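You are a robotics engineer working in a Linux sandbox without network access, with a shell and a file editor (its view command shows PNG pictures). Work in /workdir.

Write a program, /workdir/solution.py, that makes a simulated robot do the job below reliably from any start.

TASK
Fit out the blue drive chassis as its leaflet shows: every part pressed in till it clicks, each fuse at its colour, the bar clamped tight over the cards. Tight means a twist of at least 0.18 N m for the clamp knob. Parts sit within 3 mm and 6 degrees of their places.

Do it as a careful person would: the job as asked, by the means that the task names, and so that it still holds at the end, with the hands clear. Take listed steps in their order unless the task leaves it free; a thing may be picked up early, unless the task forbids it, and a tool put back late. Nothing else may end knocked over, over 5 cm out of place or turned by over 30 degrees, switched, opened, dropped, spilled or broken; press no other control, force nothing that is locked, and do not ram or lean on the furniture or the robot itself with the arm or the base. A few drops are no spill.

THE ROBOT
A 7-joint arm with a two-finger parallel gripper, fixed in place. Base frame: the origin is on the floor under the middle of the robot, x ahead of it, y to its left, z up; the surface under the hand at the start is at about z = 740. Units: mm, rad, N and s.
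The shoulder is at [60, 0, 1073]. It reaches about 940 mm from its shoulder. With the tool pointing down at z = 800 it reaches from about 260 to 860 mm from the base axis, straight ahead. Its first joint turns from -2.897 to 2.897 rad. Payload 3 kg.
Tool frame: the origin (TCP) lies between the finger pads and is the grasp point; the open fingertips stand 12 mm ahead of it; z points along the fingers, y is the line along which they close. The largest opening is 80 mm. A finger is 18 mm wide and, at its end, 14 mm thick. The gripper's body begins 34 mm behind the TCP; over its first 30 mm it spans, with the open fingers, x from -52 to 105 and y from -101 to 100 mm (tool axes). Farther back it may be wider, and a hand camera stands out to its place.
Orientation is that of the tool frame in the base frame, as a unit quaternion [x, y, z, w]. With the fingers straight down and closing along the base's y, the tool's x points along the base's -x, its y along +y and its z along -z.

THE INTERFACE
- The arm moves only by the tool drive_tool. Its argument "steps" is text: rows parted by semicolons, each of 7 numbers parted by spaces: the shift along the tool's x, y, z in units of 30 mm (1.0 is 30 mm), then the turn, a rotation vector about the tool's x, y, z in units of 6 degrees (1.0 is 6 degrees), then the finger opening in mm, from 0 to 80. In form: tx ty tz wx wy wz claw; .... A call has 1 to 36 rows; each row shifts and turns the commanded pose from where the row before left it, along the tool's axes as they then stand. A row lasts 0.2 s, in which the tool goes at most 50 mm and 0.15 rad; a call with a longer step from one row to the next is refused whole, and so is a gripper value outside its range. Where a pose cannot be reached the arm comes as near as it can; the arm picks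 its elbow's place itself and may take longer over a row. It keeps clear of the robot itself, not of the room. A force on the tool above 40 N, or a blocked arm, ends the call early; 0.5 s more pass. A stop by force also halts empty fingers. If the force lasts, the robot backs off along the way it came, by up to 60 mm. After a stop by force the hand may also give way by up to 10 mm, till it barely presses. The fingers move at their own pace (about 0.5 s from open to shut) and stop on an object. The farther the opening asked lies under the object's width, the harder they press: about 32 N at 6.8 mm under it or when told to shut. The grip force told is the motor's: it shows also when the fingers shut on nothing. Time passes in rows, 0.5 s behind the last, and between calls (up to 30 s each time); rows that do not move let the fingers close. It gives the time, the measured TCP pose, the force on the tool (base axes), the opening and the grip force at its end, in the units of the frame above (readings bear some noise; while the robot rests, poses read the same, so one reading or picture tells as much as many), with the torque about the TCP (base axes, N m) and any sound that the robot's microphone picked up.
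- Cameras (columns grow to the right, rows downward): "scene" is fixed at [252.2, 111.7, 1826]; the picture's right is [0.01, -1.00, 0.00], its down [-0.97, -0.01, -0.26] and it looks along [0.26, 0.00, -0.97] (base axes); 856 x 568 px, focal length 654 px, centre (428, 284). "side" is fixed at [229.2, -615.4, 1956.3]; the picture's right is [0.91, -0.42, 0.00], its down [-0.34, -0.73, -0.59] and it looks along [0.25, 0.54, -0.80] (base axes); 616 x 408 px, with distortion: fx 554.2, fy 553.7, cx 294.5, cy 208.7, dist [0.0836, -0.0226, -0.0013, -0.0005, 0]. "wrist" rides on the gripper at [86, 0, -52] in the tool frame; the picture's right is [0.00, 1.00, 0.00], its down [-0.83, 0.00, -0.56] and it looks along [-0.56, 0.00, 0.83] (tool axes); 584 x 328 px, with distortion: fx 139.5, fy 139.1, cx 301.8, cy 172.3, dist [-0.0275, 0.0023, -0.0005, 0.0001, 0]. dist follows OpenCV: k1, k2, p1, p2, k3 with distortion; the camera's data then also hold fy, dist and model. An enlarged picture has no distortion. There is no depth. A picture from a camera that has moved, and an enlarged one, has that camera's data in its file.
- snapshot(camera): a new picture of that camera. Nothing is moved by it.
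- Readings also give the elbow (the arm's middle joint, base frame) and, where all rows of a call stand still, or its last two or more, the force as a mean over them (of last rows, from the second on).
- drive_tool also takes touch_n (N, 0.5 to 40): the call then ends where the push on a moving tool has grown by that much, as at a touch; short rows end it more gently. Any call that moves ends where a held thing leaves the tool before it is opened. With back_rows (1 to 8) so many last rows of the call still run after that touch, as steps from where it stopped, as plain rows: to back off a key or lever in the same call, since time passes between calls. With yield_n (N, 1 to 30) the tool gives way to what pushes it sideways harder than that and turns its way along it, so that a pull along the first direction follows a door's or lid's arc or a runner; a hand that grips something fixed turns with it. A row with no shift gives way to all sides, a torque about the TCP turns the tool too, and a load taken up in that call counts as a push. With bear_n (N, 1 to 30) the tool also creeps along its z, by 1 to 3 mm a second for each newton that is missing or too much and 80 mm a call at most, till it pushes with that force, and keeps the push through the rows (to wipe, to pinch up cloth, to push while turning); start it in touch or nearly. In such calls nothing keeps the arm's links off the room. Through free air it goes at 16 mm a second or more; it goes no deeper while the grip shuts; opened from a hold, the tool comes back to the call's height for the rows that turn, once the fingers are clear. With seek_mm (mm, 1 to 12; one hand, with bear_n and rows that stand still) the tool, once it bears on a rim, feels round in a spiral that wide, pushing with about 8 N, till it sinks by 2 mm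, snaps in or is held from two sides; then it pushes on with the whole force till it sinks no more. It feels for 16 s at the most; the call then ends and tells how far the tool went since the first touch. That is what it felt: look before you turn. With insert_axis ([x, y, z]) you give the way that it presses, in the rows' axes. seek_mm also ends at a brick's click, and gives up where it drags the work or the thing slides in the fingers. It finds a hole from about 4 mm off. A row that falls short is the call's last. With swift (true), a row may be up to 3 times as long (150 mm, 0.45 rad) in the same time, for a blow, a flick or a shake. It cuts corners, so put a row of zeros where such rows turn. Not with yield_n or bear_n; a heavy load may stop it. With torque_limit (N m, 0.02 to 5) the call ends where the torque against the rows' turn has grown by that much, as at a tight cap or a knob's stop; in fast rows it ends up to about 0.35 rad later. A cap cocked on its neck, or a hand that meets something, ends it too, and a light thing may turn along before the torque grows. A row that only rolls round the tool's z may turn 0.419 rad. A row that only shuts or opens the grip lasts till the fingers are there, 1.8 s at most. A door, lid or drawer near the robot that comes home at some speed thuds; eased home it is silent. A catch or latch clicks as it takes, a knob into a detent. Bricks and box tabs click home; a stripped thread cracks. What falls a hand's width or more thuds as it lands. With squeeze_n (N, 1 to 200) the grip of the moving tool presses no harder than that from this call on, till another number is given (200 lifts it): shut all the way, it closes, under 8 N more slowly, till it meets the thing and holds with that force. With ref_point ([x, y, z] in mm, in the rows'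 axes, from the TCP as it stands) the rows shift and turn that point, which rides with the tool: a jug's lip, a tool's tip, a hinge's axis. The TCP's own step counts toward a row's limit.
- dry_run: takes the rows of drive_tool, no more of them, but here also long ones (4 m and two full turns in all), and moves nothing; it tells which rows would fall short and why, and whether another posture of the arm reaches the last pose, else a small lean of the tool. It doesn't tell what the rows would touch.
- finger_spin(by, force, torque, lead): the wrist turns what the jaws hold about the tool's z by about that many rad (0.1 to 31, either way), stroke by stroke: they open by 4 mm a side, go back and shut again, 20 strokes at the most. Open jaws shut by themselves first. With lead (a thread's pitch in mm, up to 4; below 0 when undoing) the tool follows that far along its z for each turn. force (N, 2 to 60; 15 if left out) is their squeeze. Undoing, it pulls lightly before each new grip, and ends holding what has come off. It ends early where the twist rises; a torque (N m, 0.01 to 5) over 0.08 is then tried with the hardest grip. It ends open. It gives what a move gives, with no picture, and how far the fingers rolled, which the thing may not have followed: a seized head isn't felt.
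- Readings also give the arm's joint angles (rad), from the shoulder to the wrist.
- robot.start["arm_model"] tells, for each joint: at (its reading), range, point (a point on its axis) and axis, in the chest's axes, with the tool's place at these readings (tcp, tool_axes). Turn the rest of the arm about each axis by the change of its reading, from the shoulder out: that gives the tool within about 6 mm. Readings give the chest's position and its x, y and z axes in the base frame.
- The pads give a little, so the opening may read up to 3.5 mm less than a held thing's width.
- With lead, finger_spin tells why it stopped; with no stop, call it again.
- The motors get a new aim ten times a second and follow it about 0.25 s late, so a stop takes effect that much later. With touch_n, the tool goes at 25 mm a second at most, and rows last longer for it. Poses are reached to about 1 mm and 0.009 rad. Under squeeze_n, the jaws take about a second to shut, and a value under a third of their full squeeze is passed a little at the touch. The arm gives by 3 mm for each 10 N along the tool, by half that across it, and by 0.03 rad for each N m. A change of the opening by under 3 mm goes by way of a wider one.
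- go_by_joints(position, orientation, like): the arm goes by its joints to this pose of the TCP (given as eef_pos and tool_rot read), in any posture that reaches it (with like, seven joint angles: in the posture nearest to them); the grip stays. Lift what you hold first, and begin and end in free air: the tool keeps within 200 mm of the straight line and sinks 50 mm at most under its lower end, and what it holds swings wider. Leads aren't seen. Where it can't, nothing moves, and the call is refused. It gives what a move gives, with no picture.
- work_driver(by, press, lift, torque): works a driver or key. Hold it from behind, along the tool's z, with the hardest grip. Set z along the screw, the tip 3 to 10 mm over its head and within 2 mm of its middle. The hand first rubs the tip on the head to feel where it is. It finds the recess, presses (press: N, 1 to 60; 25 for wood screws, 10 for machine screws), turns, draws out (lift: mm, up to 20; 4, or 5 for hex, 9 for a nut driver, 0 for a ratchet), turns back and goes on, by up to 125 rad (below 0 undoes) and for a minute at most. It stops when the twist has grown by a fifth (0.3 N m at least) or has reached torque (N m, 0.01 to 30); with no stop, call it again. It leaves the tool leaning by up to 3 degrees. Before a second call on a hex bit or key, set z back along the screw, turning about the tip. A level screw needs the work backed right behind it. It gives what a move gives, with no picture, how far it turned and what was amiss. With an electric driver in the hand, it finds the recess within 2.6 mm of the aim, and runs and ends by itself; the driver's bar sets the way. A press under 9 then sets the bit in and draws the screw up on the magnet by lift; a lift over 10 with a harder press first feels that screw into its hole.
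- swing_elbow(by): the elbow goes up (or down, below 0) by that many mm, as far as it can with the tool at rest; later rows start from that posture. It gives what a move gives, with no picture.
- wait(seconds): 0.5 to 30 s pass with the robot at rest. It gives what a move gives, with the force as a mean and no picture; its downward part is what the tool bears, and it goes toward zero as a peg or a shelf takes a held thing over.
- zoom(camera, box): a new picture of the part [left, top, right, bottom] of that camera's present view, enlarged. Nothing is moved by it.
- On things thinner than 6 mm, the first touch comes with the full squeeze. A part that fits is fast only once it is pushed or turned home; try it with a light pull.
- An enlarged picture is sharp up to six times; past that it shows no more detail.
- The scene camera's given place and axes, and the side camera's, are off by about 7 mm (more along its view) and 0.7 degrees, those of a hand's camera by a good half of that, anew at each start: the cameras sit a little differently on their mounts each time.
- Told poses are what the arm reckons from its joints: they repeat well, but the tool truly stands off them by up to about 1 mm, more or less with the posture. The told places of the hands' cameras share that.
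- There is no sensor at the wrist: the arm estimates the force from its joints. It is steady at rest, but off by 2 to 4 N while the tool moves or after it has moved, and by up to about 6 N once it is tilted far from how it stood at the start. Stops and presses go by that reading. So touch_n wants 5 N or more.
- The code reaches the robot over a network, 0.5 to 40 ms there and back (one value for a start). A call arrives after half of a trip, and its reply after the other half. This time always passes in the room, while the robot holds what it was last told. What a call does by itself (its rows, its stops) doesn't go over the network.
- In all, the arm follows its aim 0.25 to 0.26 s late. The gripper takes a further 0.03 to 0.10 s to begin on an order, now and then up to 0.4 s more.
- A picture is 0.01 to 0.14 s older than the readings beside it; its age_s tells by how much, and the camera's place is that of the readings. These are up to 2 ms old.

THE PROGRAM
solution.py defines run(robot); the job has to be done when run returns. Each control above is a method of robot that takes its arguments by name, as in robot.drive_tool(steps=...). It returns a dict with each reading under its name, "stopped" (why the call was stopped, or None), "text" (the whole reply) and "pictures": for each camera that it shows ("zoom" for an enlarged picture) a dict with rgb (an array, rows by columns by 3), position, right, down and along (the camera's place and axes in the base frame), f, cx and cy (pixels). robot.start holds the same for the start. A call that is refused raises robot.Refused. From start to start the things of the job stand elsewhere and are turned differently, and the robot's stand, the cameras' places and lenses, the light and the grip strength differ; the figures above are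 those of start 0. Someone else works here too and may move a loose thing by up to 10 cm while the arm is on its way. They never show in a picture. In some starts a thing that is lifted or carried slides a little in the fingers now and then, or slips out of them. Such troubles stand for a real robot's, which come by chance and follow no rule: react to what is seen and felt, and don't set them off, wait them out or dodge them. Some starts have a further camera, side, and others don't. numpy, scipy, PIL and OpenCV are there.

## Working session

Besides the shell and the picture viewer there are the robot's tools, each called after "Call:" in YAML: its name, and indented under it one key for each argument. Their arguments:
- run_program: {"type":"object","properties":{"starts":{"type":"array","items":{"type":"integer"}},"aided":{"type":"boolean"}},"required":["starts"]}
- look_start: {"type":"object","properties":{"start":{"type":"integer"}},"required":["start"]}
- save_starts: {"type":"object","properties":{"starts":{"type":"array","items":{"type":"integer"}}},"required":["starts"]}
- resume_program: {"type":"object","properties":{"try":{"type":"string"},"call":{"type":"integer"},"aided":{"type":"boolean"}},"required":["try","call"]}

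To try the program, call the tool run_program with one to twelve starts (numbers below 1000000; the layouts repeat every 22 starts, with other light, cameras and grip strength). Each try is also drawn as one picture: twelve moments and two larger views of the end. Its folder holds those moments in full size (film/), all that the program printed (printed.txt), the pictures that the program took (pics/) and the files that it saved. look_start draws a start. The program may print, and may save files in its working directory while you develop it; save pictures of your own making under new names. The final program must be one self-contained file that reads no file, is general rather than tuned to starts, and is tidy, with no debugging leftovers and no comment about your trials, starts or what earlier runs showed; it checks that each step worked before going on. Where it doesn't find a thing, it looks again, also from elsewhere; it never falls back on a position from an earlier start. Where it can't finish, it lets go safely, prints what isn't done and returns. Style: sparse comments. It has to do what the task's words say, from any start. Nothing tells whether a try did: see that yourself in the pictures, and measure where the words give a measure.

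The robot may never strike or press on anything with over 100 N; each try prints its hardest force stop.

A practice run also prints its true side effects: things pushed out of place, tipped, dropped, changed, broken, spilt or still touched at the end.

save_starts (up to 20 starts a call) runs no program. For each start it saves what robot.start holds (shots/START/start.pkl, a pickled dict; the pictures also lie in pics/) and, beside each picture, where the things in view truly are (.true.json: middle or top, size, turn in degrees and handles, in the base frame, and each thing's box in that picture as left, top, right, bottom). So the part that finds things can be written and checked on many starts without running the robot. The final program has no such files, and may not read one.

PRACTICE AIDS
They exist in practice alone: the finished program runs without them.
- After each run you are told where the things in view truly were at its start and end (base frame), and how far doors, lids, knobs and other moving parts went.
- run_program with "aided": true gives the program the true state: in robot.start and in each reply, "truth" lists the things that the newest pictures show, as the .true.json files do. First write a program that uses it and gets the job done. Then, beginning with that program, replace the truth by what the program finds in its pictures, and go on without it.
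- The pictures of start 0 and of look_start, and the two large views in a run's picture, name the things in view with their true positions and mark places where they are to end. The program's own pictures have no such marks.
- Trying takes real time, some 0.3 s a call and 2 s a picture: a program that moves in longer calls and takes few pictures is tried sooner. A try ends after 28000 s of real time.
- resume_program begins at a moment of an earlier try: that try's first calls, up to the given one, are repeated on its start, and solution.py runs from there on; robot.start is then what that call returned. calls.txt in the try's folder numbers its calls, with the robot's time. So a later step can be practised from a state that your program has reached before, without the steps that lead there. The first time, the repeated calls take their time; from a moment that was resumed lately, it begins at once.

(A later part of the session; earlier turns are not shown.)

```bash
cd /workdir; ls; ls src dev; wc -l src/*; cat build.sh; cat src/10_geometry* src/20_models*
```

```text
build.sh
dev
grid.py
mont.py
pics
runs
shots
solution.py
src
start0
zm.sh
dev:
base0.py
ch.pkl
ch3.pkl
coarse.pkl
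coarse.py
collect.py
edit.py
fix.pkl
hand.pkl
hand_data.py
hand_r.pkl
lay.py
lg.py
loc.pkl
m_ch.py
m_ch2.py
m_ch3.py
m_hand.py
m_pad.py
m_parts.py
m_rib.py
meas.py
mk_hand.py
off.py
ortho.py
re_clutter.py
scene0.log
scene0.pkl
scene1.log
scene1.pkl
scene10.log
scene10.pkl
scene11.log
scene11.pkl
scene12.log
scene12.pkl
scene13.log
scene13.pkl
scene14.log
scene14.pkl
scene15.log
scene15.pkl
scene16.log
scene16.pkl
scene17.log
scene17.pkl
scene18.log
scene18.pkl
scene19.log
scene19.pkl
scene2.log
scene2.pkl
scene20.log
scene20.pkl
scene21.log
scene21.pkl
scene3.log
scene3.pkl
scene4.log
scene4.pkl
scene5.log
scene5.pkl
scene6.log
scene6.pkl
scene7.log
scene7.pkl
scene8.log
scene8.pkl
scene9.log
scene9.pkl
sfm.py
sol.py
t_blob.py
t_fix.py
t_hand.py
t_loc.py
t_plan.py
t_stock.py
t_sym.py
tile.py
util.py
v005.pkl
v1.py
v2.py
v3.py
v4.py
v_cards.py
v_g.py
v_hand.py
v_loc.py

src:
10_geometry.py
20_models.py
30_vision.py
35_parts.py
40_finding.py
45_ground.py
50_arm.py
55_scene.py
60_cell.py
65_finder.py
70_planner.py
80_hand.py
90_job.py
   209 src/10_geometry.py
   170 src/20_models.py
   253 src/30_vision.py
   123 src/35_parts.py
   216 src/40_finding.py
    78 src/45_ground.py
   183 src/50_arm.py
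   107 src/55_scene.py
   152 src/60_cell.py
   136 src/65_finder.py
   223 src/70_planner.py
   140 src/80_hand.py
   148 src/90_job.py
  2138 total
#!/bin/bash
cd /workdir
if [ "$1" = dev ]; then cat src/[0-9]*.py $2 > solution.py; else cat src/[0-9]*.py | grep -v '#dbg$' > solution.py; fi
cat src/[0-9]*.py > dev/sol.py
python3 -c "import solution" && wc -l solution.py
"""Fits out the drive chassis: cards, fuses, relays, terminal blocks, bar and knobs.

Lengths are in mm. Poses are 4x4 matrices in the chassis frame (origin on the table under
its middle, x to its back, y to its left). A part's origin is the middle of its top face.
"""
from contextlib import suppress
from dataclasses import dataclass
from functools import cached_property, lru_cache
from itertools import product

import cv2
import numpy as np
from scipy import ndimage
from scipy.spatial.transform import Rotation
import pickle, time, traceback  #dbg

X, Y, Z = np.eye(3)
inv = np.linalg.inv
norm = np.linalg.norm
np.set_printoptions(precision=2, suppress=True, linewidth=170)  #dbg
LOG, SHOTS, INHAND = [], [], []  #dbg
def note(*a): LOG.append('# ' + ' '.join(str(round(x, 2) if isinstance(x, (float, np.floating)) else x) for x in a))  #dbg


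class Trouble(Exception):
    """A step did not work out."""


# ---------------------------------------------------------------- geometry

def pose(R, p):
    R = np.asarray(R, float)
    T = np.zeros(R.shape[:-2] + (4, 4))
    T[..., :3, :3], T[..., :3, 3], T[..., 3, 3] = R, p, 1
    return T


def shift(x=0., y=0., z=0.):
    return pose(np.eye(3), (x, y, z))


def twist(v):
    v = np.asarray(v, float)
    return pose(Rotation.from_rotvec(v[..., 3:]).as_matrix(), v[..., :3])


def untwist(T):
    return np.r_[T[:3, 3], Rotation.from_matrix(T[:3, :3]).as_rotvec()]


def turn(axis, degrees):
    return twist(np.r_[0, 0, 0, axis * np.radians(degrees)])


def apply(T, points):
    points = np.asarray(points, float)
    moved = points @ np.swapaxes(T[..., :3, :3], -1, -2)
    return moved + (T[..., :3, 3] if points.ndim == 1 else T[..., None, :3, 3])


def unit(v):
    return v / (norm(v, axis=-1, keepdims=True) + 1e-12)


def swing(a, b):
    """The shortest rotation vector from direction a to direction b."""
    axis = np.cross(a, b)
    return unit(axis) * np.arctan2(norm(axis), a @ b)


def spin(rotvec):
    return twist(np.r_[0, 0, 0, rotvec])


def heading(v):
    return np.degrees(np.arctan2(v[1], v[0]))


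def lean(T):
    return np.degrees(np.arccos(np.clip(T[..., 2, 2], -1, 1)))


def ring(x, y, radius, count, phase=0.):
    angles = phase + np.arange(count) * 2 * np.pi / count
    return np.column_stack([x + radius * np.cos(angles), y + radius * np.sin(angles)])


def oblong(x, y, dx, dy):
    return np.array([(-1, -1), (1, -1), (1, 1), (-1, 1)]) * (dx / 2, dy / 2) + (x, y)


DOWN = turn(Y, 180)


@dataclass
class Solid:
    """A convex prism: normals @ p <= offsets. The corners are two rings, low then high."""
    normals: np.ndarray
    offsets: np.ndarray
    corners: np.ndarray

    def placed(self, T):
        normals = self.normals @ T[:3, :3].T
        return Solid(normals, self.offsets + normals @ T[:3, 3], apply(T, self.corners))

    def outside(self, points):
        return (points @ self.normals.T - self.offsets).max(-1)

    def skin(self, step):
        """Points all over the surface, edges included."""
        low, high = np.split(self.corners, 2)
        n = len(low)
        quads = [(low[i], low[i - 1], high[i], high[i - 1]) for i in range(n)]
        quads += [(r[i], r[i + 1], r[-i - 1], r[-i - 2]) for r in (low, high) for i in range((n - 1) // 2)]
        points = []
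        for a, b, c, d in quads:
            s = np.linspace(0, 1, int(max(norm(b - a), norm(d - c)) / step) + 2)[:, None, None]
            t = np.linspace(0, 1, int(max(norm(c - a), norm(d - b)) / step) + 2)[None, :, None]
            points.append(((a + s * (b - a)) * (1 - t) + (c + s * (d - c)) * t).reshape(-1, 3))
        return np.unique(np.concatenate(points).round(1), axis=0)


def first_hit(solids, eye, rays, shrink=0.):
    """For each ray, the multiple of its length at which it first enters a solid."""
    reach = np.full(len(rays), np.inf)
    directions = unit(rays)
    for solid in solids:
        middle = solid.corners.mean(0)
        radius, distance = norm(solid.corners - middle, axis=1).max(), norm(middle - eye)
        bound = np.sqrt(distance ** 2 - radius ** 2) if distance > radius else -np.inf
        near = np.flatnonzero(directions @ (middle - eye) >= bound)
        if len(near):
            rate = solid.normals @ rays[near].T + 1e-12
            t = (solid.offsets - shrink - solid.normals @ eye)[:, None] / rate
            enter, leave = np.where(rate < 0, t, 0).max(0), np.where(rate > 0, t, np.inf).min(0)
            reach[near] = np.minimum(reach[near], np.where(enter < leave, enter, np.inf))
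    return reach


class Shape:
    """Convex solids together with the edges and marks that a camera sees of them."""

    def __init__(self, step=1.5):
        self.solids, self.lines, self.step = [], [], step

    def prism(self, outline, low, high, axis=2, edges="top side bottom", bevel=0., solid=True):
        outline = np.array(outline, float)
        order = np.argsort([(axis + 1) % 3, (axis + 2) % 3, axis])

        def lift(flat, level):
            return np.column_stack([flat, np.full(len(flat), level)])[:, order]

        out = unit((np.roll(outline, -1, 0) - outline)[:, ::-1] * (1, -1))
        out *= np.sign(((outline - outline.mean(0)) * out).sum(1))[:, None]
        sides, up = lift(out, 0), np.eye(3)[axis]
        lower, upper = lift(outline, low), lift(outline, high)
        if solid:
            offsets = np.r_[(sides * lower).sum(1), high, -low]
            self.solids.append(Solid(np.vstack([sides, up, -up]), offsets, np.vstack([lower, upper])))
        for i, side in enumerate(sides):
            j = (i + 1) % len(sides)
            choice = {"top": (upper[i], upper[j], side, up, bevel),
                      "bottom": (lower[i], lower[j], side, -up, bevel),
                      "side": (lower[i], upper[i], sides[i - 1], side, bevel),
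                      "foot": (lower[i], lower[j], side, side, 0)}
            self.lines += [choice[name] for name in edges.split()]

    def box(self, x, y, dx, dy, low, high, **options):
        self.prism(oblong(x, y, dx, dy), low, high, **options)

    def mark(self, points, normal, closed=True):
        points = np.array(points, float)
        for i in range(0 if closed else 1, len(points)):
            self.lines.append((points[i - 1], points[i], normal, normal, 0))

    def print_on_top(self, outline, level):
        self.mark([(x, y, level) for x, y in outline], Z)

    def placed(self, T):
        return [solid.placed(T) for solid in self.solids]

    @cached_property
    def corners(self):
        return np.concatenate([solid.corners for solid in self.solids])

    @cached_property
    def samples(self):
        rows = []
        for a, b, first, second, bevel in self.lines:
            length = norm(b - a)
            count, spare = max(1, round((length - 1.5) / self.step)), min(.75 / length, .3)
            for t in spare + (1 - 2 * spare) * (np.arange(count) + .5) / count:
                rows.append((a + t * (b - a), (b - a) / length, first, second, [bevel]))
        return [np.array(column, float) for column in zip(*rows)]

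    def edges_from(self, eye):
        """Points on the edges that face the eye, and their directions."""
        points, along, first, second, bevel = self.samples
        sight = unit(eye - points)
        a, b = (first * sight).sum(1), (second * sight).sum(1)
        ridge = first + second
        rim = unit(np.cross(along, sight))
        rim *= np.sign((rim * ridge).sum(1))[:, None]
        bulge = np.where((a * b < 0)[:, None], rim, unit(ridge))
        points = points + bevel * (bulge - 2 * ridge / (ridge ** 2).sum(1)[:, None])
        facing = np.maximum(a, b) > .08
        return points[facing], along[facing]


# ---------------------------------------------------------------- the kit and the hand

ROW_X, CAGE_X, SOCKET_TOP, BOARD_TOP, GUIDE_TOP = -56.5, 41.5, 23., 12.4, 57.3
CARD_YS, FUSE_YS, RELAY_YS = (64, 32, 0, -32, -64), (125, 98, 71), (33, -12)
BLOCK_YS, POST_YS, POST_TOP, STUD_TOP = (-48, -102, -75, -129), (112.2, -112.2), 100.5, 121.4
TRAY_TOP, RACK_TOP, RACK_PITCH, RACK_CARD_TOP = 17.5, 26., 30., 90.
TRAY_POCKETS = [(3, y) for y in (-57, -19, 19, 57)]


def chassis_shape():
    s = Shape(3.)
    s.box(-96.9, 0, 2.75, 299.1, 0, 22, edges="top side")
    s.box(96.9, 0, 2.75, 299.1, 0, 50, edges="top side")
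    s.box(0, 0, 196.6, 299.1, 0, BOARD_TOP, edges="")
    s.print_on_top(oblong(0, 0, 191.1, 293.6), BOARD_TOP)
    for side in (-1, 1):
        low, high = sorted((side * 149.55, side * 146.8))
        s.prism([(0, -98.3), (0, 98.3), (50, 98.3), (22, -98.3)], low, high, axis=1, edges="")
        for y in (low, high):
            s.mark([(-98.3, y, 22), (98.3, y, 50)], Z, False)
        s.box(71.3, side * 157.8, 30, 16.4, 0, 3, edges="")
        s.prism(ring(71.3, side * 158.5, 6, 8), 3, 9, edges="")
        s.box(CAGE_X + side * 42.2, 0, 2.8, 149.2, BOARD_TOP, GUIDE_TOP, edges="top side foot")
        s.box(CAGE_X + side * 37, 0, 7.4, 149.2, BOARD_TOP, GUIDE_TOP - .5, edges="")
        for y in (-48, -16, 16, 48):
            s.print_on_top(oblong(CAGE_X + side * 35.9, y, 5.4, 23.1), GUIDE_TOP)
    for y in POST_YS:
        s.prism(ring(CAGE_X, y, 6.3, 6), BOARD_TOP, POST_TOP, edges="top")
        s.prism(ring(CAGE_X, y, 3, 8), POST_TOP, STUD_TOP, edges="")
    for y in CARD_YS:
        s.box(CAGE_X, y, 66, 9.9, BOARD_TOP, SOCKET_TOP, edges="top")
        s.mark([(-2.1, y + dy, z) for dy, z in oblong(0, 44.5, 19.8, 8.4)], -X)
    for y in FUSE_YS:
        s.box(ROW_X, y, 34.8, 15, BOARD_TOP, SOCKET_TOP, edges="top side foot", bevel=.5)
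        s.mark([(x, y + dy, BOARD_TOP) for x, dy in oblong(-17.3, 0, 10, 24.3)], Z, False)
        for dx in (-8, 8):
            s.print_on_top(oblong(ROW_X + dx, y, 10.2, 3.8), SOCKET_TOP - .3)
    for y in RELAY_YS:
        s.box(ROW_X, y, 31.8, 31.8, BOARD_TOP, SOCKET_TOP, edges="top foot", bevel=.5)
        for dy in (-8, 8):
            s.print_on_top(oblong(ROW_X, y + dy, 26.1, 3.8), SOCKET_TOP - .3)
    for y in BLOCK_YS:
        s.box(ROW_X, y, 35.1, 15.1, BOARD_TOP, SOCKET_TOP + .2, edges="top", bevel=.3)
        s.print_on_top(oblong(ROW_X, y, 29.4, 9.5), SOCKET_TOP)
    return s


def tray_shape():
    s = Shape(3.)
    s.box(0, 0, 198, 150, 0, TRAY_TOP, edges="top", bevel=.5)
    holes = [oblong(-71.3, y, 26.4, 3.15) for y in (-46, 0, 46)]
    holes += [oblong(x, y, 28.4, 8.25) for x, y in TRAY_POCKETS]
    holes += [oblong(78, y, 22.3, 19) for y in (-35, 35)]
    for hole in holes:
        s.print_on_top(hole, TRAY_TOP)
    return s


def rack_shape():
    s = Shape(3.)
    s.box(0, 0, 92, 156, 0, RACK_TOP, edges="top", bevel=.5)
    for k in range(-2, 3):
        s.print_on_top(oblong(0, k * RACK_PITCH, 78, 3), RACK_TOP)
    return s


def leaflet_shape():
    s = Shape(3.)
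    s.prism([(0, 0), (0, 250), (420, 250), (420, 242)], -210.5, 210.5, axis=1, edges="")
    s.mark([(115, -210.5, 200), (0, -210.5, 0), (0, 210.5, 0), (115, 210.5, 200)], unit(np.array([-1, 0, .58])), False)
    return s


def rests_shape():
    s = Shape()
    for x in (-80, 80):
        s.box(x, 0, 11, 37, -20, -8)
    return s


def wall_shape():
    s = Shape()
    s.box(400, 0, 180, 1500, 0, 900)
    return s


def add_blade(shape, x, y, width, top, tip):
    a, b = x - width / 2, x + width / 2
    outline = [(top, a), (top, b), (tip + 2.2, b), (tip, b - 1.5), (tip, a + 1.5), (tip + 2.2, a)]
    shape.prism(outline, y - .75, y + .75, axis=1, edges="top bottom")


def fuse_shape():
    s = Shape()
    s.box(0, 0, 28.8, 8.9, -21.5, 0, bevel=.7)
    for x in (-8, 8):
        add_blade(s, x, 0, 8.3, -21.5, -31.5)
    return s


def relay_shape():
    s = Shape()
    s.box(0, 0, 27.8, 27.8, -26, 0, bevel=1.2)
    for x, y in product((-7.2, 7.2), (-8, 8)):
        add_blade(s, x, y, 6.7, -26, -35.5)
    return s


def block_shape():
    s = Shape()
    s.box(0, 0, 30.9, 13, -18.8, 0, bevel=.8)
    s.box(0, 0, 27, 7.1, -28, -18.8, edges="side bottom")
    for x in (-11.4, -3.8, 3.8, 11.4):
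        s.print_on_top(ring(x, 0, 2.7, 8), .2)
        for side in (-1, 1):
            s.mark([(u, side * 6.5, z) for u, z in oblong(x, -8.9, 4.5, 6.2)], side * Y)
    return s


def knob_shape():
    s = Shape()
    s.prism(ring(0, 0, 14.5, 10), -12, 0, edges="top bottom")
    s.prism(ring(0, 0, 8, 10), -17, -12, edges="bottom")
    s.print_on_top(ring(0, 0, 3, 12), 0)
    s.mark([(x, y, -17) for x, y in ring(0, 0, 3, 12)], -Z)
    return s


def bar_shape():
    s = Shape(3.)
    s.box(0, 0, 248, 20, -8, 0, edges="top bottom")
    for x in POST_YS:
        s.print_on_top(ring(x, 0, 3.8, 16), 0)
    return s


def card_shape(heat_sink):
    s = Shape()
    s.box(0, 0, 40, 11.8, -18.3, 0, bevel=1.2)
    s.box(0, 0, 76, 2.1, -76, -16)
    s.box(-11.3, 0, 36.5, 2.1, -84, -76, edges="bottom")
    if heat_sink:
        s.box(0, -6, 28, 10, -50, -24, edges="top")
    return s


@lru_cache(None)
def finger_shape(opening):
    s = Shape()
    for side in (-1, 1):
        profile = [(0, 12), (14, 12), (14, -4), (26, -24), (26, -34), (0, -34)]
        for part in (profile[:3] + [(0, -4)], [(0, -4)] + profile[2:]):
            s.prism([(side * (opening / 2 + y), z) for y, z in part], -9, 9, axis=0, edges="")
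    return s


def palm_shape():
    s = Shape()
    s.prism([(-34, -20), (-34, 20), (-60, 30), (-100, 30), (-100, -30), (-60, -30)], -101, 101, axis=1)
    s.box(-42, 0, 24, 60, -100, -45)
    s.prism([(-45, 97), (-66, 111), (-82, 90), (-60, 74)], -24, 24, axis=1)
    s.box(58, 0, 60, 48, -90, -64)
    s.prism(ring(0, 0, 48, 12), -290, -100)
    return s


CHASSIS, TRAY, RACK = chassis_shape(), tray_shape(), rack_shape()
LEAFLET, RESTS, WALL, PALM = leaflet_shape(), rests_shape(), wall_shape(), palm_shape()
```

```bash
cd /workdir; cat src/30_vision* src/35_parts* src/40_finding*
```

```text
# ---------------------------------------------------------------- pictures

HUES = {"green": (127, 24, .2), "yellow": (47, 9, .45), "orange": (23, 7, .5), "red": (3, 10, .4), "blue": (220, 18, .35)}


class Picture:
    """One picture, with its camera's pose (x right, y down, z along the view)."""

    def __init__(self, data):
        self.rgb = np.ascontiguousarray(data["rgb"])
        self.size = np.array(self.rgb.shape[1::-1])
        self.f = data["f"]
        self.centre = np.array([data["cx"], data["cy"]]) - .5
        self.bend = data["dist"][:2] if data.get("dist") is not None else (0, 0)
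        axes = np.column_stack([data["right"], data["down"], data["along"]])
        self.told = pose(Rotation.from_matrix(axes).as_matrix(), data["position"])
        self.T = self.told
        self.hand, self.masks = [], {}

    @property
    def eye(self):
        return self.T[:3, 3]

    def pixels(self, local):
        flat = local[..., :2] / np.maximum(local[..., 2:], 1e-3)
        if self.bend[0]:
            r2 = np.minimum((flat ** 2).sum(-1, keepdims=True), 9)
            flat = flat * (1 + self.bend[0] * r2 + self.bend[1] * r2 ** 2)
        return flat * self.f + self.centre

    def project(self, points):
        return self.pixels((points - self.eye) @ self.T[:3, :3])

    def inside(self, pixels, border=0):
        return ((pixels >= border) & (pixels <= self.size - 1 - border)).all(-1)

    def scale(self, point):
        """Pixels per mm at the point."""
        return self.f / max((point - self.eye) @ self.T[:3, 2], 1.)

    def shows(self, point, radius):
        return self.inside(self.project(point), radius * self.scale(point))

    def read(self, image, points):
        return sample(image, self.project(points))

    @cached_property
    def smooth(self):
        return cv2.GaussianBlur(np.sqrt(self.rgb.astype(np.float32) + 8), (0, 0), .9)

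    @cached_property
    def tones(self):
        """Hue, saturation and brightness, with the table as the measure of grey."""
        rgb = cv2.GaussianBlur(self.rgb.astype(np.float32) + 1, (0, 0), .7)
        some, cast = rgb[::4, ::4].reshape(-1, 3), np.ones(3)
        for limit in (.3, .15, .08):
            paleness = np.ptp(some / cast, axis=1) / some.max(1) + (some.mean(1) < 50)
            grey = some[paleness <= max(limit, np.percentile(paleness, 3))]
            cast = np.median(grey / grey.mean(1, keepdims=True), 0)
        white = (cast * np.percentile(grey.mean(1), 60)).astype(np.float32)
        return cv2.split(cv2.cvtColor(rgb / white, cv2.COLOR_RGB2HSV))

    def mask(self, *colours):
        """How surely (0 to 1) each pixel has one of the colours."""
        hue, saturation, value = self.tones
        for colour in set(colours) - set(self.masks):
            if colour == "dark":
                sure = np.minimum((.66 - value) / .2, (.3 - saturation) / .1)
            else:
                middle, width, least = HUES[colour]
                off = abs((hue - middle + 180) % 360 - 180)
                sure = np.minimum(np.minimum(2.5 - 2 * off / width, 2 * saturation / least - 1.3), value / .1 - 1.2)
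            self.masks[colour] = np.clip(sure, 0, 1)
        return np.max([self.masks[colour] for colour in colours], 0)

    def edge_profiles(self, pixels, normals, reach):
        """Edge strength across each expected edge, in half pixels from -reach to reach."""
        steps = np.arange(-reach - 1, reach + 1.01, .5)
        line = pixels[:, None] + normals[:, None] * steps[:, None]
        along = normals[:, None, ::-1] * (1, -1)
        tone = sum(sample(self.smooth, line + k * along) for k in (-3, -1.5, 0, 1.5, 3)) / 5
        return steps[1:-1], norm(tone[:, 2:] - tone[:, :-2], axis=2)

    def nearest_edges(self, pixels, normals, reach):
        steps, strength = self.edge_profiles(pixels, normals, reach)
        inner = strength[:, 1:-1]
        peaks = (inner >= strength[:, 2:]) & (inner > strength[:, :-2])
        merit = np.sqrt(inner) * peaks * np.exp(-.5 * (steps[1:-1] / (.7 * reach)) ** 2)
        i, j = np.arange(len(pixels)), merit.argmax(1) + 1
        a, b, c = strength[i, j - 1], strength[i, j], strength[i, j + 1]
        found = merit.max(1) > 0
        offset = steps[j] + found * .25 * (a - c) / np.minimum(a - 2 * b + c, -1e-6)
        return offset, b * found


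def sample(image, pixels):
    pixels = np.asarray(pixels, np.float32)
    table = pixels.reshape(-1, pixels.shape[-2], 2)
    values = cv2.remap(image, table, None, cv2.INTER_LINEAR, borderMode=cv2.BORDER_REPLICATE)
    return values.reshape(pixels.shape[:-1] + image.shape[2:])


def grid(x0, x1, y0, y1, step, level=0.):
    xs, ys = np.meshgrid(np.arange(x0, x1, step), np.arange(y0, y1, step), indexing="ij")
    return np.stack([xs, ys, np.full(xs.shape, level)], -1).astype(np.float32)


def visible_edges(shape, T, picture, others=()):
    """The shape's edge points in view, with their pixels and their normals in the picture."""
    camera = inv(T) @ picture.T
    eye = camera[:3, 3]
    points, along = shape.edges_from(eye)
    local = (points - eye) @ camera[:3, :3]
    keep = np.flatnonzero(picture.inside(picture.pixels(local), 4) & (local[:, 2] > 10))
    keep = keep[first_hit(shape.solids, eye, points[keep] - eye, .5) > 1]
    keep = keep[first_hit([*others, *picture.hand], picture.eye, apply(T, points[keep]) - picture.eye) > 1]
    pixels = picture.pixels(local[keep])
    tangent = unit(picture.pixels(local[keep] + .1 * along[keep] @ camera[:3, :3]) - pixels)
    return points[keep], pixels, tangent[:, ::-1] * (-1, 1)


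def edge_equations(shape, T, picture, reach, others=()):
    """How far each edge lies off, and how that changes with the shape's and the camera's pose."""
    points, pixels, normals = visible_edges(shape, T, picture, others)
    if len(points) < 3:
        return np.zeros(0), np.zeros((0, 12))
    camera = inv(T) @ picture.T
    local = (points - camera[:3, 3]) @ camera[:3, :3]
    span = reach * picture.f / np.median(local[:, 2])
    offset, strength = picture.nearest_edges(pixels, normals, max(2, round(span)))
    slope = np.column_stack([normals, -(normals * local[:, :2]).sum(1) / local[:, 2]])
    slope *= picture.f / local[:, 2:]
    own = slope @ camera[:3, :3].T
    rates = np.hstack([own, np.cross(points, own), -slope, -np.cross(local, slope)])
    found, noise = strength > .12, max(.5, span / 4)
    return offset[found] / noise, rates[found] / noise


def robust_step(offsets, rates, drift, spread, tolerance=1.):
    """The change that fits the edges best, given how far from the prior the pose already is."""
    step, prior = np.zeros(len(drift)), 1 / np.asarray(spread) ** 2
    for scale in np.r_[np.geomspace(tolerance, 1, 4), 1, 1, 1, 1]:
        weight = .1 / (1 + ((offsets - rates @ step) / scale) ** 2) ** 1.5
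        normal = rates.T @ (rates * weight[:, None]) + np.diag(prior)
        step = np.linalg.solve(normal, rates.T @ (weight * offsets) - prior * drift)
    return step


def fit(shape, T, pictures, spread, reaches=(2.5, 1.5, 1, .7), others=()):
    """Refines a pose on the edges in the pictures; spread is its doubt in mm and rad, in its own axes.

    Several pictures may each be off by a little. Returns the pose, and the pose as each one shows it.
    """
    first, count = T, len(pictures)
    play, doubt = np.zeros((count, 3)), np.r_[spread, np.full(3 * count, .6 if count > 1 else .01)]
    for reach in reaches:
        offsets, rates = [], []
        for i, picture in enumerate(pictures):
            offset, rate = edge_equations(shape, T @ shift(*play[i]), picture, reach, others)
            offsets.append(offset)
            rates.append(np.hstack([rate[:, :6], np.kron(np.eye(count)[i], rate[:, :3])]))
        drift = np.r_[untwist(inv(first) @ T), play.ravel()]
        step = robust_step(np.concatenate(offsets), np.concatenate(rates), drift, doubt)
        T, play = T @ twist(step[:6]), play + step[6:].reshape(-1, 3)
    return T, [T @ shift(*own) for own in play]


def support(shape, T, picture, others=()):
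    """For each edge point in view, how well (0 to 1) the picture bears it out."""
    points, pixels, normals = visible_edges(shape, T, picture, others)
    if len(points) < 3:
        return np.zeros(0)
    slack = max(.8, .4 * picture.scale(apply(T, points.mean(0))))
    offset, strength = picture.nearest_edges(pixels, normals, round(2.5 * slack))
    return np.exp(-.5 * (offset / slack) ** 2) * np.clip(strength / .2 - .4, 0, 1)


def agreement(shape, poses, pictures, others=()):
    marks = np.concatenate([support(shape, T, picture, others) for T, picture in zip(poses, pictures)])
    return marks.sum() / (len(marks) + 15)


def slide_onto(shape, T, picture, reach, others=()):
    """Shifts a pose on the level, by up to reach, to where its edges fit best."""
    points, pixels, normals = visible_edges(shape, T, picture, others)
    if len(points) < 3:
        return T
    points = apply(T, points)
    scale = picture.scale(points.mean(0))
    steps, strength = picture.edge_profiles(pixels, normals, round(1.5 * reach * scale))
    strength = ndimage.gaussian_filter1d(np.minimum(strength, .8), max(.7 * scale, 1), axis=1)
    rates = np.array([((picture.project(points + axis) - pixels) * normals).sum(1) for axis in (X, Y)])
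    moves = grid(-reach, reach + .1, -reach, reach + .1, max(.5, reach / 15)).reshape(-1, 3)
    index = np.clip(((moves[:, :2] @ rates - steps[0]) * 2).round().astype(int), 0, len(steps) - 1)
    return shift(*moves[strength[np.arange(len(points)), index].sum(1).argmax()]) @ T


def best_match(features, template, points, yaws):
    """Slides a template, turned to each yaw, over features that were read at a grid of points."""
    best, step = (-np.inf, None), points[1, 0, 0] - points[0, 0, 0]
    for yaw in yaws:
        patch = template(yaw, step).astype(np.float32)
        half = len(patch) // 2
        padded = cv2.copyMakeBorder(features, half, half, half, half, cv2.BORDER_CONSTANT)
        _, score, _, (j, i) = cv2.minMaxLoc(cv2.matchTemplate(padded, patch, cv2.TM_CCORR))
        if score > best[0]:
            best = (score, shift(*points[i, j]) @ turn(Z, yaw))
    return best


def chassis_template(yaw, step):
    half = step * int(190 / step)
    x, y, _ = np.moveaxis(grid(-half, half + .1, -half, half + .1, step) @ turn(Z, yaw)[:3, :3], -1, 0)
    rim = np.maximum(abs(x) - 98, abs(y) - 150)
    labels = (abs(x + 22) < 10) & (abs(y - 98) < 40)
    fittings = (abs(x - CAGE_X) < 45) & (abs(y) < 78) | (abs(x - ROW_X) < 17) | labels
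    green = 1. * ((rim < -8) & ~fittings) - ((rim > 4) & (rim < 25))
    blue = 1.5 * (abs(rim) < 8) - .3 * (rim < -15)
    return np.dstack([green, blue, 6. * labels]) * step ** 2


def spot_chassis(picture, points, yaws):
    """The chassis by its colours: a blue rim round a green board with warm labels."""
    colours = picture.read(picture.rgb, points) * picture.inside(picture.project(points))[..., None]
    r, g, b = np.moveaxis(colours.astype(np.float32), -1, 0)
    total = r + g + b + 30
    features = [8 * (g - np.maximum(r, b)) / total, 8 * (b - np.maximum(r, g)) / total, 4 * (r - b) / total - .5]
    return best_match(np.clip(np.dstack(features), 0, 1), chassis_template, points, yaws)


def calibrate(pictures, frame, lens):
    """Fits the chassis frame and the hand camera's mounting error to pictures of the chassis.

    Each picture's pose has to be right within a few mm; all are then set from the result.
    """
    first = frame
    spread = np.r_[30, 30, 10, .002, .002, .1, 4, 4, 5, .008, .008, .008]
    for reach in (2, 1.5, 1, .7, .7):
        offsets, rates = [], []
        for picture in pictures:
            offset, rate = edge_equations(CHASSIS, np.eye(4), picture, reach)
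            reckoned = inv(frame) @ picture.told @ lens
            offsets.append(offset + rate[:, 6:] @ untwist(inv(reckoned) @ picture.T))
            rates.append(rate)
        drift = np.r_[untwist(inv(first) @ frame), untwist(lens)]
        drift[3:5] = swing(frame[2, :3], Z)[:2]
        step = robust_step(np.concatenate(offsets), np.concatenate(rates), drift, spread, 20 if reach == 2 else 1)
        frame, lens = frame @ twist(step[:6]), lens @ twist(step[6:])
        for picture in pictures:
            picture.T = inv(frame) @ picture.told @ lens
    return frame, lens


# ---------------------------------------------------------------- kinds of parts

def upright_on(up):
    """The rotation that brings a direction of a part to the top."""
    up = unit(np.array(up, float))
    return spin(swing(up, Z)) if up[2] > -.999 else turn(X, 180)


@dataclass(eq=False)
class Kind:
    """Size is that of the body, which the fingers may hold; sink is how deep it enters a holder.

    Set down upright on the level, it rights itself from a lean of up to steady degrees.
    """
    name: str
    shape: Shape
    colours: tuple
    size: tuple
    sink: float = 0.
    marks: tuple = ()
    steady: float = 0.
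    blades: bool = False
    round: bool = False
    symmetric: bool = True

    @cached_property
    def middle(self):
        return np.array([0, 0, -self.size[2] / 2])

    @cached_property
    def skin(self):
        return np.concatenate([solid.skin(5) for solid in self.shape.solids])

    @cached_property
    def outline(self):
        """A few samples of the coloured edges, for the coarse search."""
        points, along, first, second, _ = self.shape.samples
        bare = (points[:, 2] < -self.size[2] - .1) & self.blades
        keep = np.flatnonzero((first != second).any(1) & ~bare)
        keep = keep[np.linspace(0, len(keep) - 1, 72).astype(int)]
        return points[keep] - self.middle, along[keep], first[keep], second[keep]

    @cached_property
    def attitudes(self):
        """Ways to stand, lie or lean on the level, with the body's middle over the origin."""
        angles = np.radians(np.arange(0, 181, 15))
        ups = [(np.sin(a), 0, np.cos(a)) for a in angles]
        if not self.round:
            ups += [(0, np.sin(a), np.cos(a)) for a in angles[1:-1]] + list(product((1,), (-1, 1), (-1, 1)))
            ups += [(np.cos(a), np.sin(a), 0) for a in angles[1:-1] if abs(np.cos(a)) > .1]
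        if not self.symmetric:
            ups += [(-x, -y, z) for x, y, z in ups if np.hypot(x, y) > .1]
        poses = []
        for up in ups:
            T = upright_on(up) @ shift(*-self.middle)
            T = shift(z=-apply(T, self.shape.corners)[:, 2].min()) @ T
            period = 360 if abs(up[2]) < .999 or not self.symmetric else 36 if self.round else 180
            poses += [turn(Z, yaw) @ T for yaw in range(0, period, 10)]
        return np.array(poses)

    @cached_property
    def lookalikes(self):
        """The turns about the body's middle that leave its outline much the same."""
        turns = [np.eye(4), turn(X, 180)] + ([] if self.symmetric else [turn(Z, 180), turn(Y, 180)])
        if np.ptp(self.size) < 3:
            turns = [a @ b for a in turns + [turn(axis, way) for axis in (X, Y) for way in (90, -90)]
< truncated 55 characters >
        return [shift(*self.middle) @ T @ shift(*-self.middle) for T in turns]

    @cached_property
    def faces(self):
        """Points on the body's faces, their normals, and whether they lie on print or holes."""
        half, points, normals = np.array(self.size) / 2, [], []
        for axis, side in product(range(3), (-1, 1)):
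            spans = [[side * h] if i == axis else np.linspace(2 - h, h - 2, int(h * 1.3)) for i, h in enumerate(half)]
            face = np.array(list(product(*spans))) + self.middle
            points.append(face)
            normals.append(np.tile(side * np.eye(3)[axis], (len(face), 1)))
        points, normals = np.concatenate(points), np.concatenate(normals)
        flush = abs(self.shape.solids[0].outside(points - 1.5 * normals) + 1.5) < .6
        points, normals = points[flush], normals[flush]
        marked = np.zeros(len(points), bool)
        for centre, size in self.marks:
            marked |= (abs(points - centre) <= np.array(size) / 2).all(1)
        return points, normals, marked


FUSES = [Kind(f"{colour} fuse", fuse_shape(), (colour,), (28.8, 8.9, 21.5), 10, [((0, 0, 0), (9, 5, 1))], blades=True)
         for colour in ("yellow", "green", "orange")]
RELAY = Kind("relay", relay_shape(), ("dark",), (27.8, 27.8, 26), 9.5,
             [((x, 0, 0), (4.6, 18, 1)) for x in (-3.7, 3.7)], steady=12, blades=True)
BLOCK = Kind("terminal block", block_shape(), ("green",), (30.9, 13, 18.8), 9.2,
             [((x, 0, z), size) for x in (-11.4, -3.8, 3.8, 11.4) for z, size in ((0, (5, 5, 1)), (-8.9, (4.5, 14, 6.2)))],
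             steady=5)
KNOB = Kind("knob", knob_shape(), ("dark",), (27.6, 27.6, 12), 4, [((0, 0, 0), (5.5, 5.5, 1))], steady=15, round=True)
BAR = Kind("bar", bar_shape(), (), (248, 20, 8), 21, steady=10)
MAIN_CARD = Kind("main card", card_shape(False), ("red", "green"), (40, 11.8, 18.3), 42, symmetric=False)
AXIS_CARD = Kind("axis card", card_shape(True), ("blue", "green"), (40, 11.8, 18.3), 42, symmetric=False)
CARDS, SMALL_PARTS = [MAIN_CARD, AXIS_CARD], [*FUSES, RELAY, BLOCK, KNOB]

SEATS = [(kind, shift(CAGE_X, y, 99)) for kind, y in zip([MAIN_CARD] + 4 * [AXIS_CARD], CARD_YS)]
SEATS += [(kind, shift(ROW_X, y, 45.4)) for kind, y in zip(FUSES, FUSE_YS)]
SEATS += [(RELAY, shift(ROW_X, y, 49)) for y in RELAY_YS] + [(BLOCK, shift(ROW_X, y, 42)) for y in BLOCK_YS]
SEATS += [(BAR, shift(CAGE_X, 0, 108.4) @ turn(Z, 90))] + [(KNOB, shift(CAGE_X, y, 125.3)) for y in POST_YS]


@dataclass(eq=False)
class Part:
    """A part at pose T; while it is held, grasp is the tool's pose in its frame."""
    kind: Kind
    T: np.ndarray
    merit: float = 0.
    fitted: bool = False
    doubted: bool = False
    grasp: np.ndarray = None

    @property
    def middle(self):
        return apply(self.T, self.kind.middle)

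    @property
    def solids(self):
        return self.kind.shape.placed(self.T)
# ---------------------------------------------------------------- finding things

FAR = 2000.


def disc(radius):
    return cv2.getStructuringElement(cv2.MORPH_ELLIPSE, (2 * int(round(radius)) + 1,) * 2)


def edge_map(pictures, points):
    """Edges that the pictures agree on at a level grid of points, as doubled directions."""
    total, count = 0, 0
    for picture in pictures:
        tone = picture.read(picture.smooth, points)
        dx, dy = (cv2.Sobel(tone, cv2.CV_32F, *order) / 8 for order in ((0, 1), (1, 0)))
        doubled = np.dstack([(dx * dx - dy * dy).sum(2), 2 * (dx * dy).sum(2)])
        seen = picture.inside(picture.project(points), 3)[..., None]
        total, count = total + seen * doubled / (norm(doubled, axis=2, keepdims=True) + .03), count + seen
    return (total / (count + .5)).astype(np.float32)


def spot_flat(shape, level, pictures, points, yaws):
    """The place of a flat thing, by the edges of its top."""
    spots, along, first, second, _ = shape.samples
    on_top = spots[:, 2] > spots[:, 2].max() - .5

    def template(yaw, step):
        half = int(norm(spots, axis=1).max() / step) + 4
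        patch = np.zeros((2 * half + 1, 2 * half + 1, 2), np.float32)
        i, j, _ = (apply(turn(Z, yaw), spots[on_top]) / step + half).round().astype(int).T
        x, y, _ = apply(turn(Z, yaw), along[on_top]).T
        np.add.at(patch, (i, j), -np.column_stack([x * x - y * y, 2 * x * y]))
        return cv2.GaussianBlur(patch, (0, 0), 1)

    edges = edge_map(pictures, points * (1, 1, 0) + level * Z)
    edges[CHASSIS.solids[2].outside(points * (1, 1, 0)) < 6] = 0
    _, T = best_match(edges, template, points * (1, 1, 0), yaws)
    return shift(z=level - spots[:, 2].max()) @ T


def clue_maps(kind, point, picture, others):
    """Round a point of a picture: how well each pixel suits an outline, an inner edge or the inside."""
    half = int(norm(kind.shape.corners - kind.middle, axis=1).max()) + 28
    scale, centre = picture.scale(point), picture.project(point)
    pixels = (centre + scale * grid(-half, half + 1, -half, half + 1, 1)[..., :2]).astype(np.float32)
    blur = max(.45 * scale, .1)
    tone = sample(cv2.GaussianBlur(picture.smooth, (0, 0), blur), pixels)
    colour = cv2.morphologyEx(sample(cv2.GaussianBlur(picture.mask(*kind.colours), (0, 0), blur), pixels), cv2.MORPH_CLOSE, disc(3))
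    rays = np.dstack([(pixels - picture.centre) / picture.f, np.ones(pixels.shape[:2])]) @ picture.T[:3, :3].T
    depth = first_hit([*others, *picture.hand], picture.eye, rays.reshape(-1, 3)).reshape(pixels.shape[:2])
    hidden = (depth < picture.f / scale - 6) | ~picture.inside(pixels)
    slopes = [cv2.Sobel(tone, cv2.CV_32F, *order) / 8 for order in ((0, 1), (1, 0))]
    rims, inner = [], []
    for x, y in ring(0, 0, 1, 16):
        edge = norm(x * slopes[0] + y * slopes[1], axis=2)
        edge = cv2.GaussianBlur(edge / (edge + .2), (0, 0), 1)
        inside, outside = (ndimage.shift(colour, (way * x, way * y), order=1, mode="nearest") for way in (2, -2))
        rims.append(.7 * edge + .6 * inside - .4 * outside)
        inner.append(.4 * edge + .6 * colour)
    maps = np.array(rims + inner + [.6 * colour])
    maps[:, hidden] = .35
    return maps, centre, scale


def rough_poses(kind, point, pictures, others, floors):
    """The poses near a point that suit the pictures best: some upright, some lying, some leaning."""
    attitudes = kind.attitudes
    spots, along, first, second = (np.einsum("nij,pj->npi", attitudes[:, :3, :3], v) for v in kind.outline)
    heights = apply(attitudes, kind.middle)[:, 2]
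    views = []
    for picture in pictures:
        maps, centre, scale = clue_maps(kind, point, picture, others)
        sight, size = unit(picture.eye - point), maps.shape[1]
        flat = np.array([picture.project(point + axis) - centre for axis in (X, Y, Z)]) / scale
        a, b = first @ sight, second @ sight
        normal = (along @ flat)[..., ::-1] * (1, -1)
        normal *= np.sign((normal * ((first + second) @ flat)).sum(-1, keepdims=True))
        layer = (np.arctan2(normal[..., 1], normal[..., 0]) * 8 / np.pi).round().astype(int) % 16
        layer = np.where(a * b < 0, layer, np.where(a > 0, layer + 16, 32))
        weight = np.where(a * b < 0, 1, .35).astype(np.float32)
        cells = ((picture.project(point + spots) - centre) / scale).round().astype(int) + size // 2
        views.append((maps.ravel(), (layer * size + cells[..., 0]) * size + cells[..., 1], weight / weight.sum(1)[:, None], flat, size))

    def rate(which, places):
        total = 0
        for maps, index, weight, flat, size in views:
            moves = np.clip(((places - point) @ flat).round().astype(int), -25, 25) @ (size, 1)
            total += np.einsum("nmp,np->nm", maps.take(index[which, None] + moves[..., None], mode="clip"), weight[which])
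        return total / len(views)

    around = grid(-12, 13, -12, 13, 3).reshape(-1, 3) + point * (1, 1, 0)
    around = np.concatenate([around + floor * Z for floor in floors])
    upright, level = attitudes[:, 2, 2] > .999, abs(attitudes[:, 2, :3]).max(1) > .999
    poses = []
    for group, count in ((upright, 3), (level & ~upright, 6), (~level, 10)):
        which = np.flatnonzero(group)
        places = around + heights[which, None, None] * Z
        for step, kept in ((2, 200), (1.5, 100), (1, 50), (0, 50)):
            scores = rate(which, places)
            best = np.argsort(-scores.max(1))[:kept]
            which, found = which[best], places[best, scores[best].argmax(1)]
            places = found[:, None] + step * np.array(list(product((-1, 0, 1), repeat=3)))
        for i, place in zip(which, found):
            T = shift(*place - heights[i] * Z) @ attitudes[i]
            if len(poses) < count and not any(alike(kind, T, other) for other in poses):
                poses.append(T)
    return poses


def alike(kind, A, B):
    """Whether the body fills much the same space in both poses."""
    half = np.array(kind.size) / 2
    corners = apply(inv(A) @ B, kind.shape.solids[0].corners) - kind.middle
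    return (abs(corners) - half).max() < 2.6


def paintwork(kind, poses, pictures, others):
    """Above zero where print and holes show as expected, below it where the faces look wrong."""
    total, count = 0, 20
    for T, picture in zip(poses, pictures):
        points, normals, marked = kind.faces
        points, blockers = apply(T, points), [*others, *picture.hand, *kind.shape.placed(T)[1:]]
        seen = (unit(picture.eye - points) @ T[:3, :3] * normals).sum(1) > .35
        seen &= picture.inside(picture.project(points))
        seen[seen] = first_hit(blockers, picture.eye, points[seen] - picture.eye) > 1
        for normal in np.unique(normals[seen], axis=0):
            face = seen & (normals @ normal > 0)
            value = picture.read(picture.tones[2], points[face])
            foreign = np.clip(abs(np.log(value / np.median(value))) / .3 - .5, 0, 1)
            if kind.colours:
                missing = 1 - picture.read(picture.mask(*kind.colours), points[face])
                foreign = np.maximum(foreign, missing * (.4 if "dark" in kind.colours else 1))
            total += np.where(marked[face], 2 * (foreign - .25), -foreign).sum()
            count += face.sum()
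    return total / count


def refine(kind, T, pictures, others, spread=(2, 2, 2, .12, .12, .12), reaches=(2.5, 1.8, 1.2, .8, .7)):
    """The part fitted from a near pose. Its merit is about 0.8 if it is right, and under 0.4 if not."""
    T, poses = fit(kind.shape, T, pictures, spread, reaches, others)
    return Part(kind, T, agreement(kind.shape, poses, pictures, others) + paintwork(kind, poses, pictures, others))


def locate(kind, point, pictures, others, floors=(0,)):
    """The best pose for a part of this kind near the point, and its lead over the lookalikes."""
    def rank(part):
        misfit = abs(apply(part.T, kind.shape.corners)[:, 2].min() - np.array(floors)).min()
        return part.merit + .04 * (abs(part.T[2, :3]).max() > .997) - .03 * np.clip(misfit - 1.5, 0, 4)

    best = max((refine(kind, T, pictures, others) for T in rough_poses(kind, point, pictures, others, floors)), key=rank)
    flips = [refine(kind, best.T @ turned, pictures, others, reaches=(1.5, 1, .7)) for turned in kind.lookalikes]
    flips.sort(key=rank, reverse=True)
    return flips[0], rank(flips[0]) - rank(flips[1])


def depth_image(picture, solids):
    """For each pixel, the distance along the view to the nearest solid."""
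    pixels = grid(.5, picture.size[0], .5, picture.size[1], 2)[..., :2].swapaxes(0, 1)
    rays = np.dstack([(pixels - picture.centre) / picture.f, np.ones(pixels.shape[:2])]) @ picture.T[:3, :3].T
    depth = np.minimum(first_hit([*solids, *picture.hand], picture.eye, rays.reshape(-1, 3)), FAR)
    return cv2.resize(depth.reshape(pixels.shape[:2]).astype(np.float32), picture.size, interpolation=cv2.INTER_NEAREST)


def hull(pictures, images, depths, points):
    """At each point, the mean of the images over the pictures that see it, and how many do."""
    total, count = 0, 0
    for picture, image, depth in zip(pictures, images, depths):
        pixels = picture.project(points)
        seen = picture.inside(pixels, 2) & ((points - picture.eye) @ picture.T[:3, 2] < sample(depth, pixels) + 2)
        total, count = total + seen * sample(image, pixels), count + seen
    return total / np.maximum(count, 1), count


def blobs(colour, pictures, depths, area, levels):
    """Part-sized patches of a colour that the pictures agree on, as (strength, point), the best first."""
    images = []
    for picture in pictures:
        mask = picture.mask(colour)
        closed = cv2.morphologyEx(mask, cv2.MORPH_CLOSE, disc(3 * picture.f / picture.eye[2]))
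        lettering = np.clip(closed - mask - .4, 0, 1) * (picture.tones[2] > .8) * (colour == "dark")
        images.append(closed + 2 * cv2.GaussianBlur(lettering, (0, 0), 2))
    layers = []
    for level in levels:
        mean, count = hull(pictures, images, depths, area + level * Z)
        layers.append(cv2.GaussianBlur((mean ** 2 * np.minimum(count, 2) / 2).astype(np.float32), (0, 0), 1.7))
    layers = np.array(layers)
    flat = ndimage.gaussian_filter(layers.max(0) + layers.mean(0), 1) / 2
    strength, found = flat - 1.2 * ndimage.gaussian_filter(flat, 9), []
    while strength.max() > .1:
        i, j = np.unravel_index(strength.argmax(), strength.shape)
        found.append((strength[i, j], area[i, j] + Z * np.average(levels, weights=layers[:, i, j] ** 2)))
        strength[norm(area - area[i, j], axis=2) < 17] = 0
    return found


def clutter_map(pictures, solids, earlier):
    """Heights of what is neither bare table nor one of the solids; the earlier ones where it is not shown."""
    area = grid(*np.column_stack([Ground.CORNER, Ground.CORNER + Ground.SIZE]).ravel() + 1.5, 4)
    shaded = Ground(solids).under(area, 12) > 12
    shaded = cv2.dilate(shaded.astype(np.uint8), disc(3)) > 0
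    vivid, odd, depths = [], [], []
    for picture in pictures:
        _, saturation, value = picture.tones
        for images, foreign in ((vivid, (saturation > .35) & (value > .3)), (odd, (saturation > .13) | (value < .4))):
            images.append(cv2.dilate(cv2.morphologyEx(foreign.astype(np.float32), cv2.MORPH_OPEN, disc(1)), disc(1)))
        explained = cv2.erode(depth_image(picture, solids), disc(4 * picture.f / picture.eye[2]))
        depths.append(np.where(explained < FAR, 0, FAR).astype(np.float32))
    heights = np.zeros(area.shape[:2], np.float32)
    for level in range(2, 50, 5):
        (sure, count), (likely, _) = (hull(pictures, images, depths, area + level * Z) for images in (vivid, odd))
        heights[(np.where(shaded, sure, likely) > .8) & (count > 1)] = level + 4
    shown = sum(picture.inside(picture.project(area)) for picture in pictures)
    heights = np.where(shown < 2, np.minimum(earlier[::4, ::4], 55), heights)
    return cv2.resize(heights, Ground.SIZE[::-1], interpolation=cv2.INTER_NEAREST)
```

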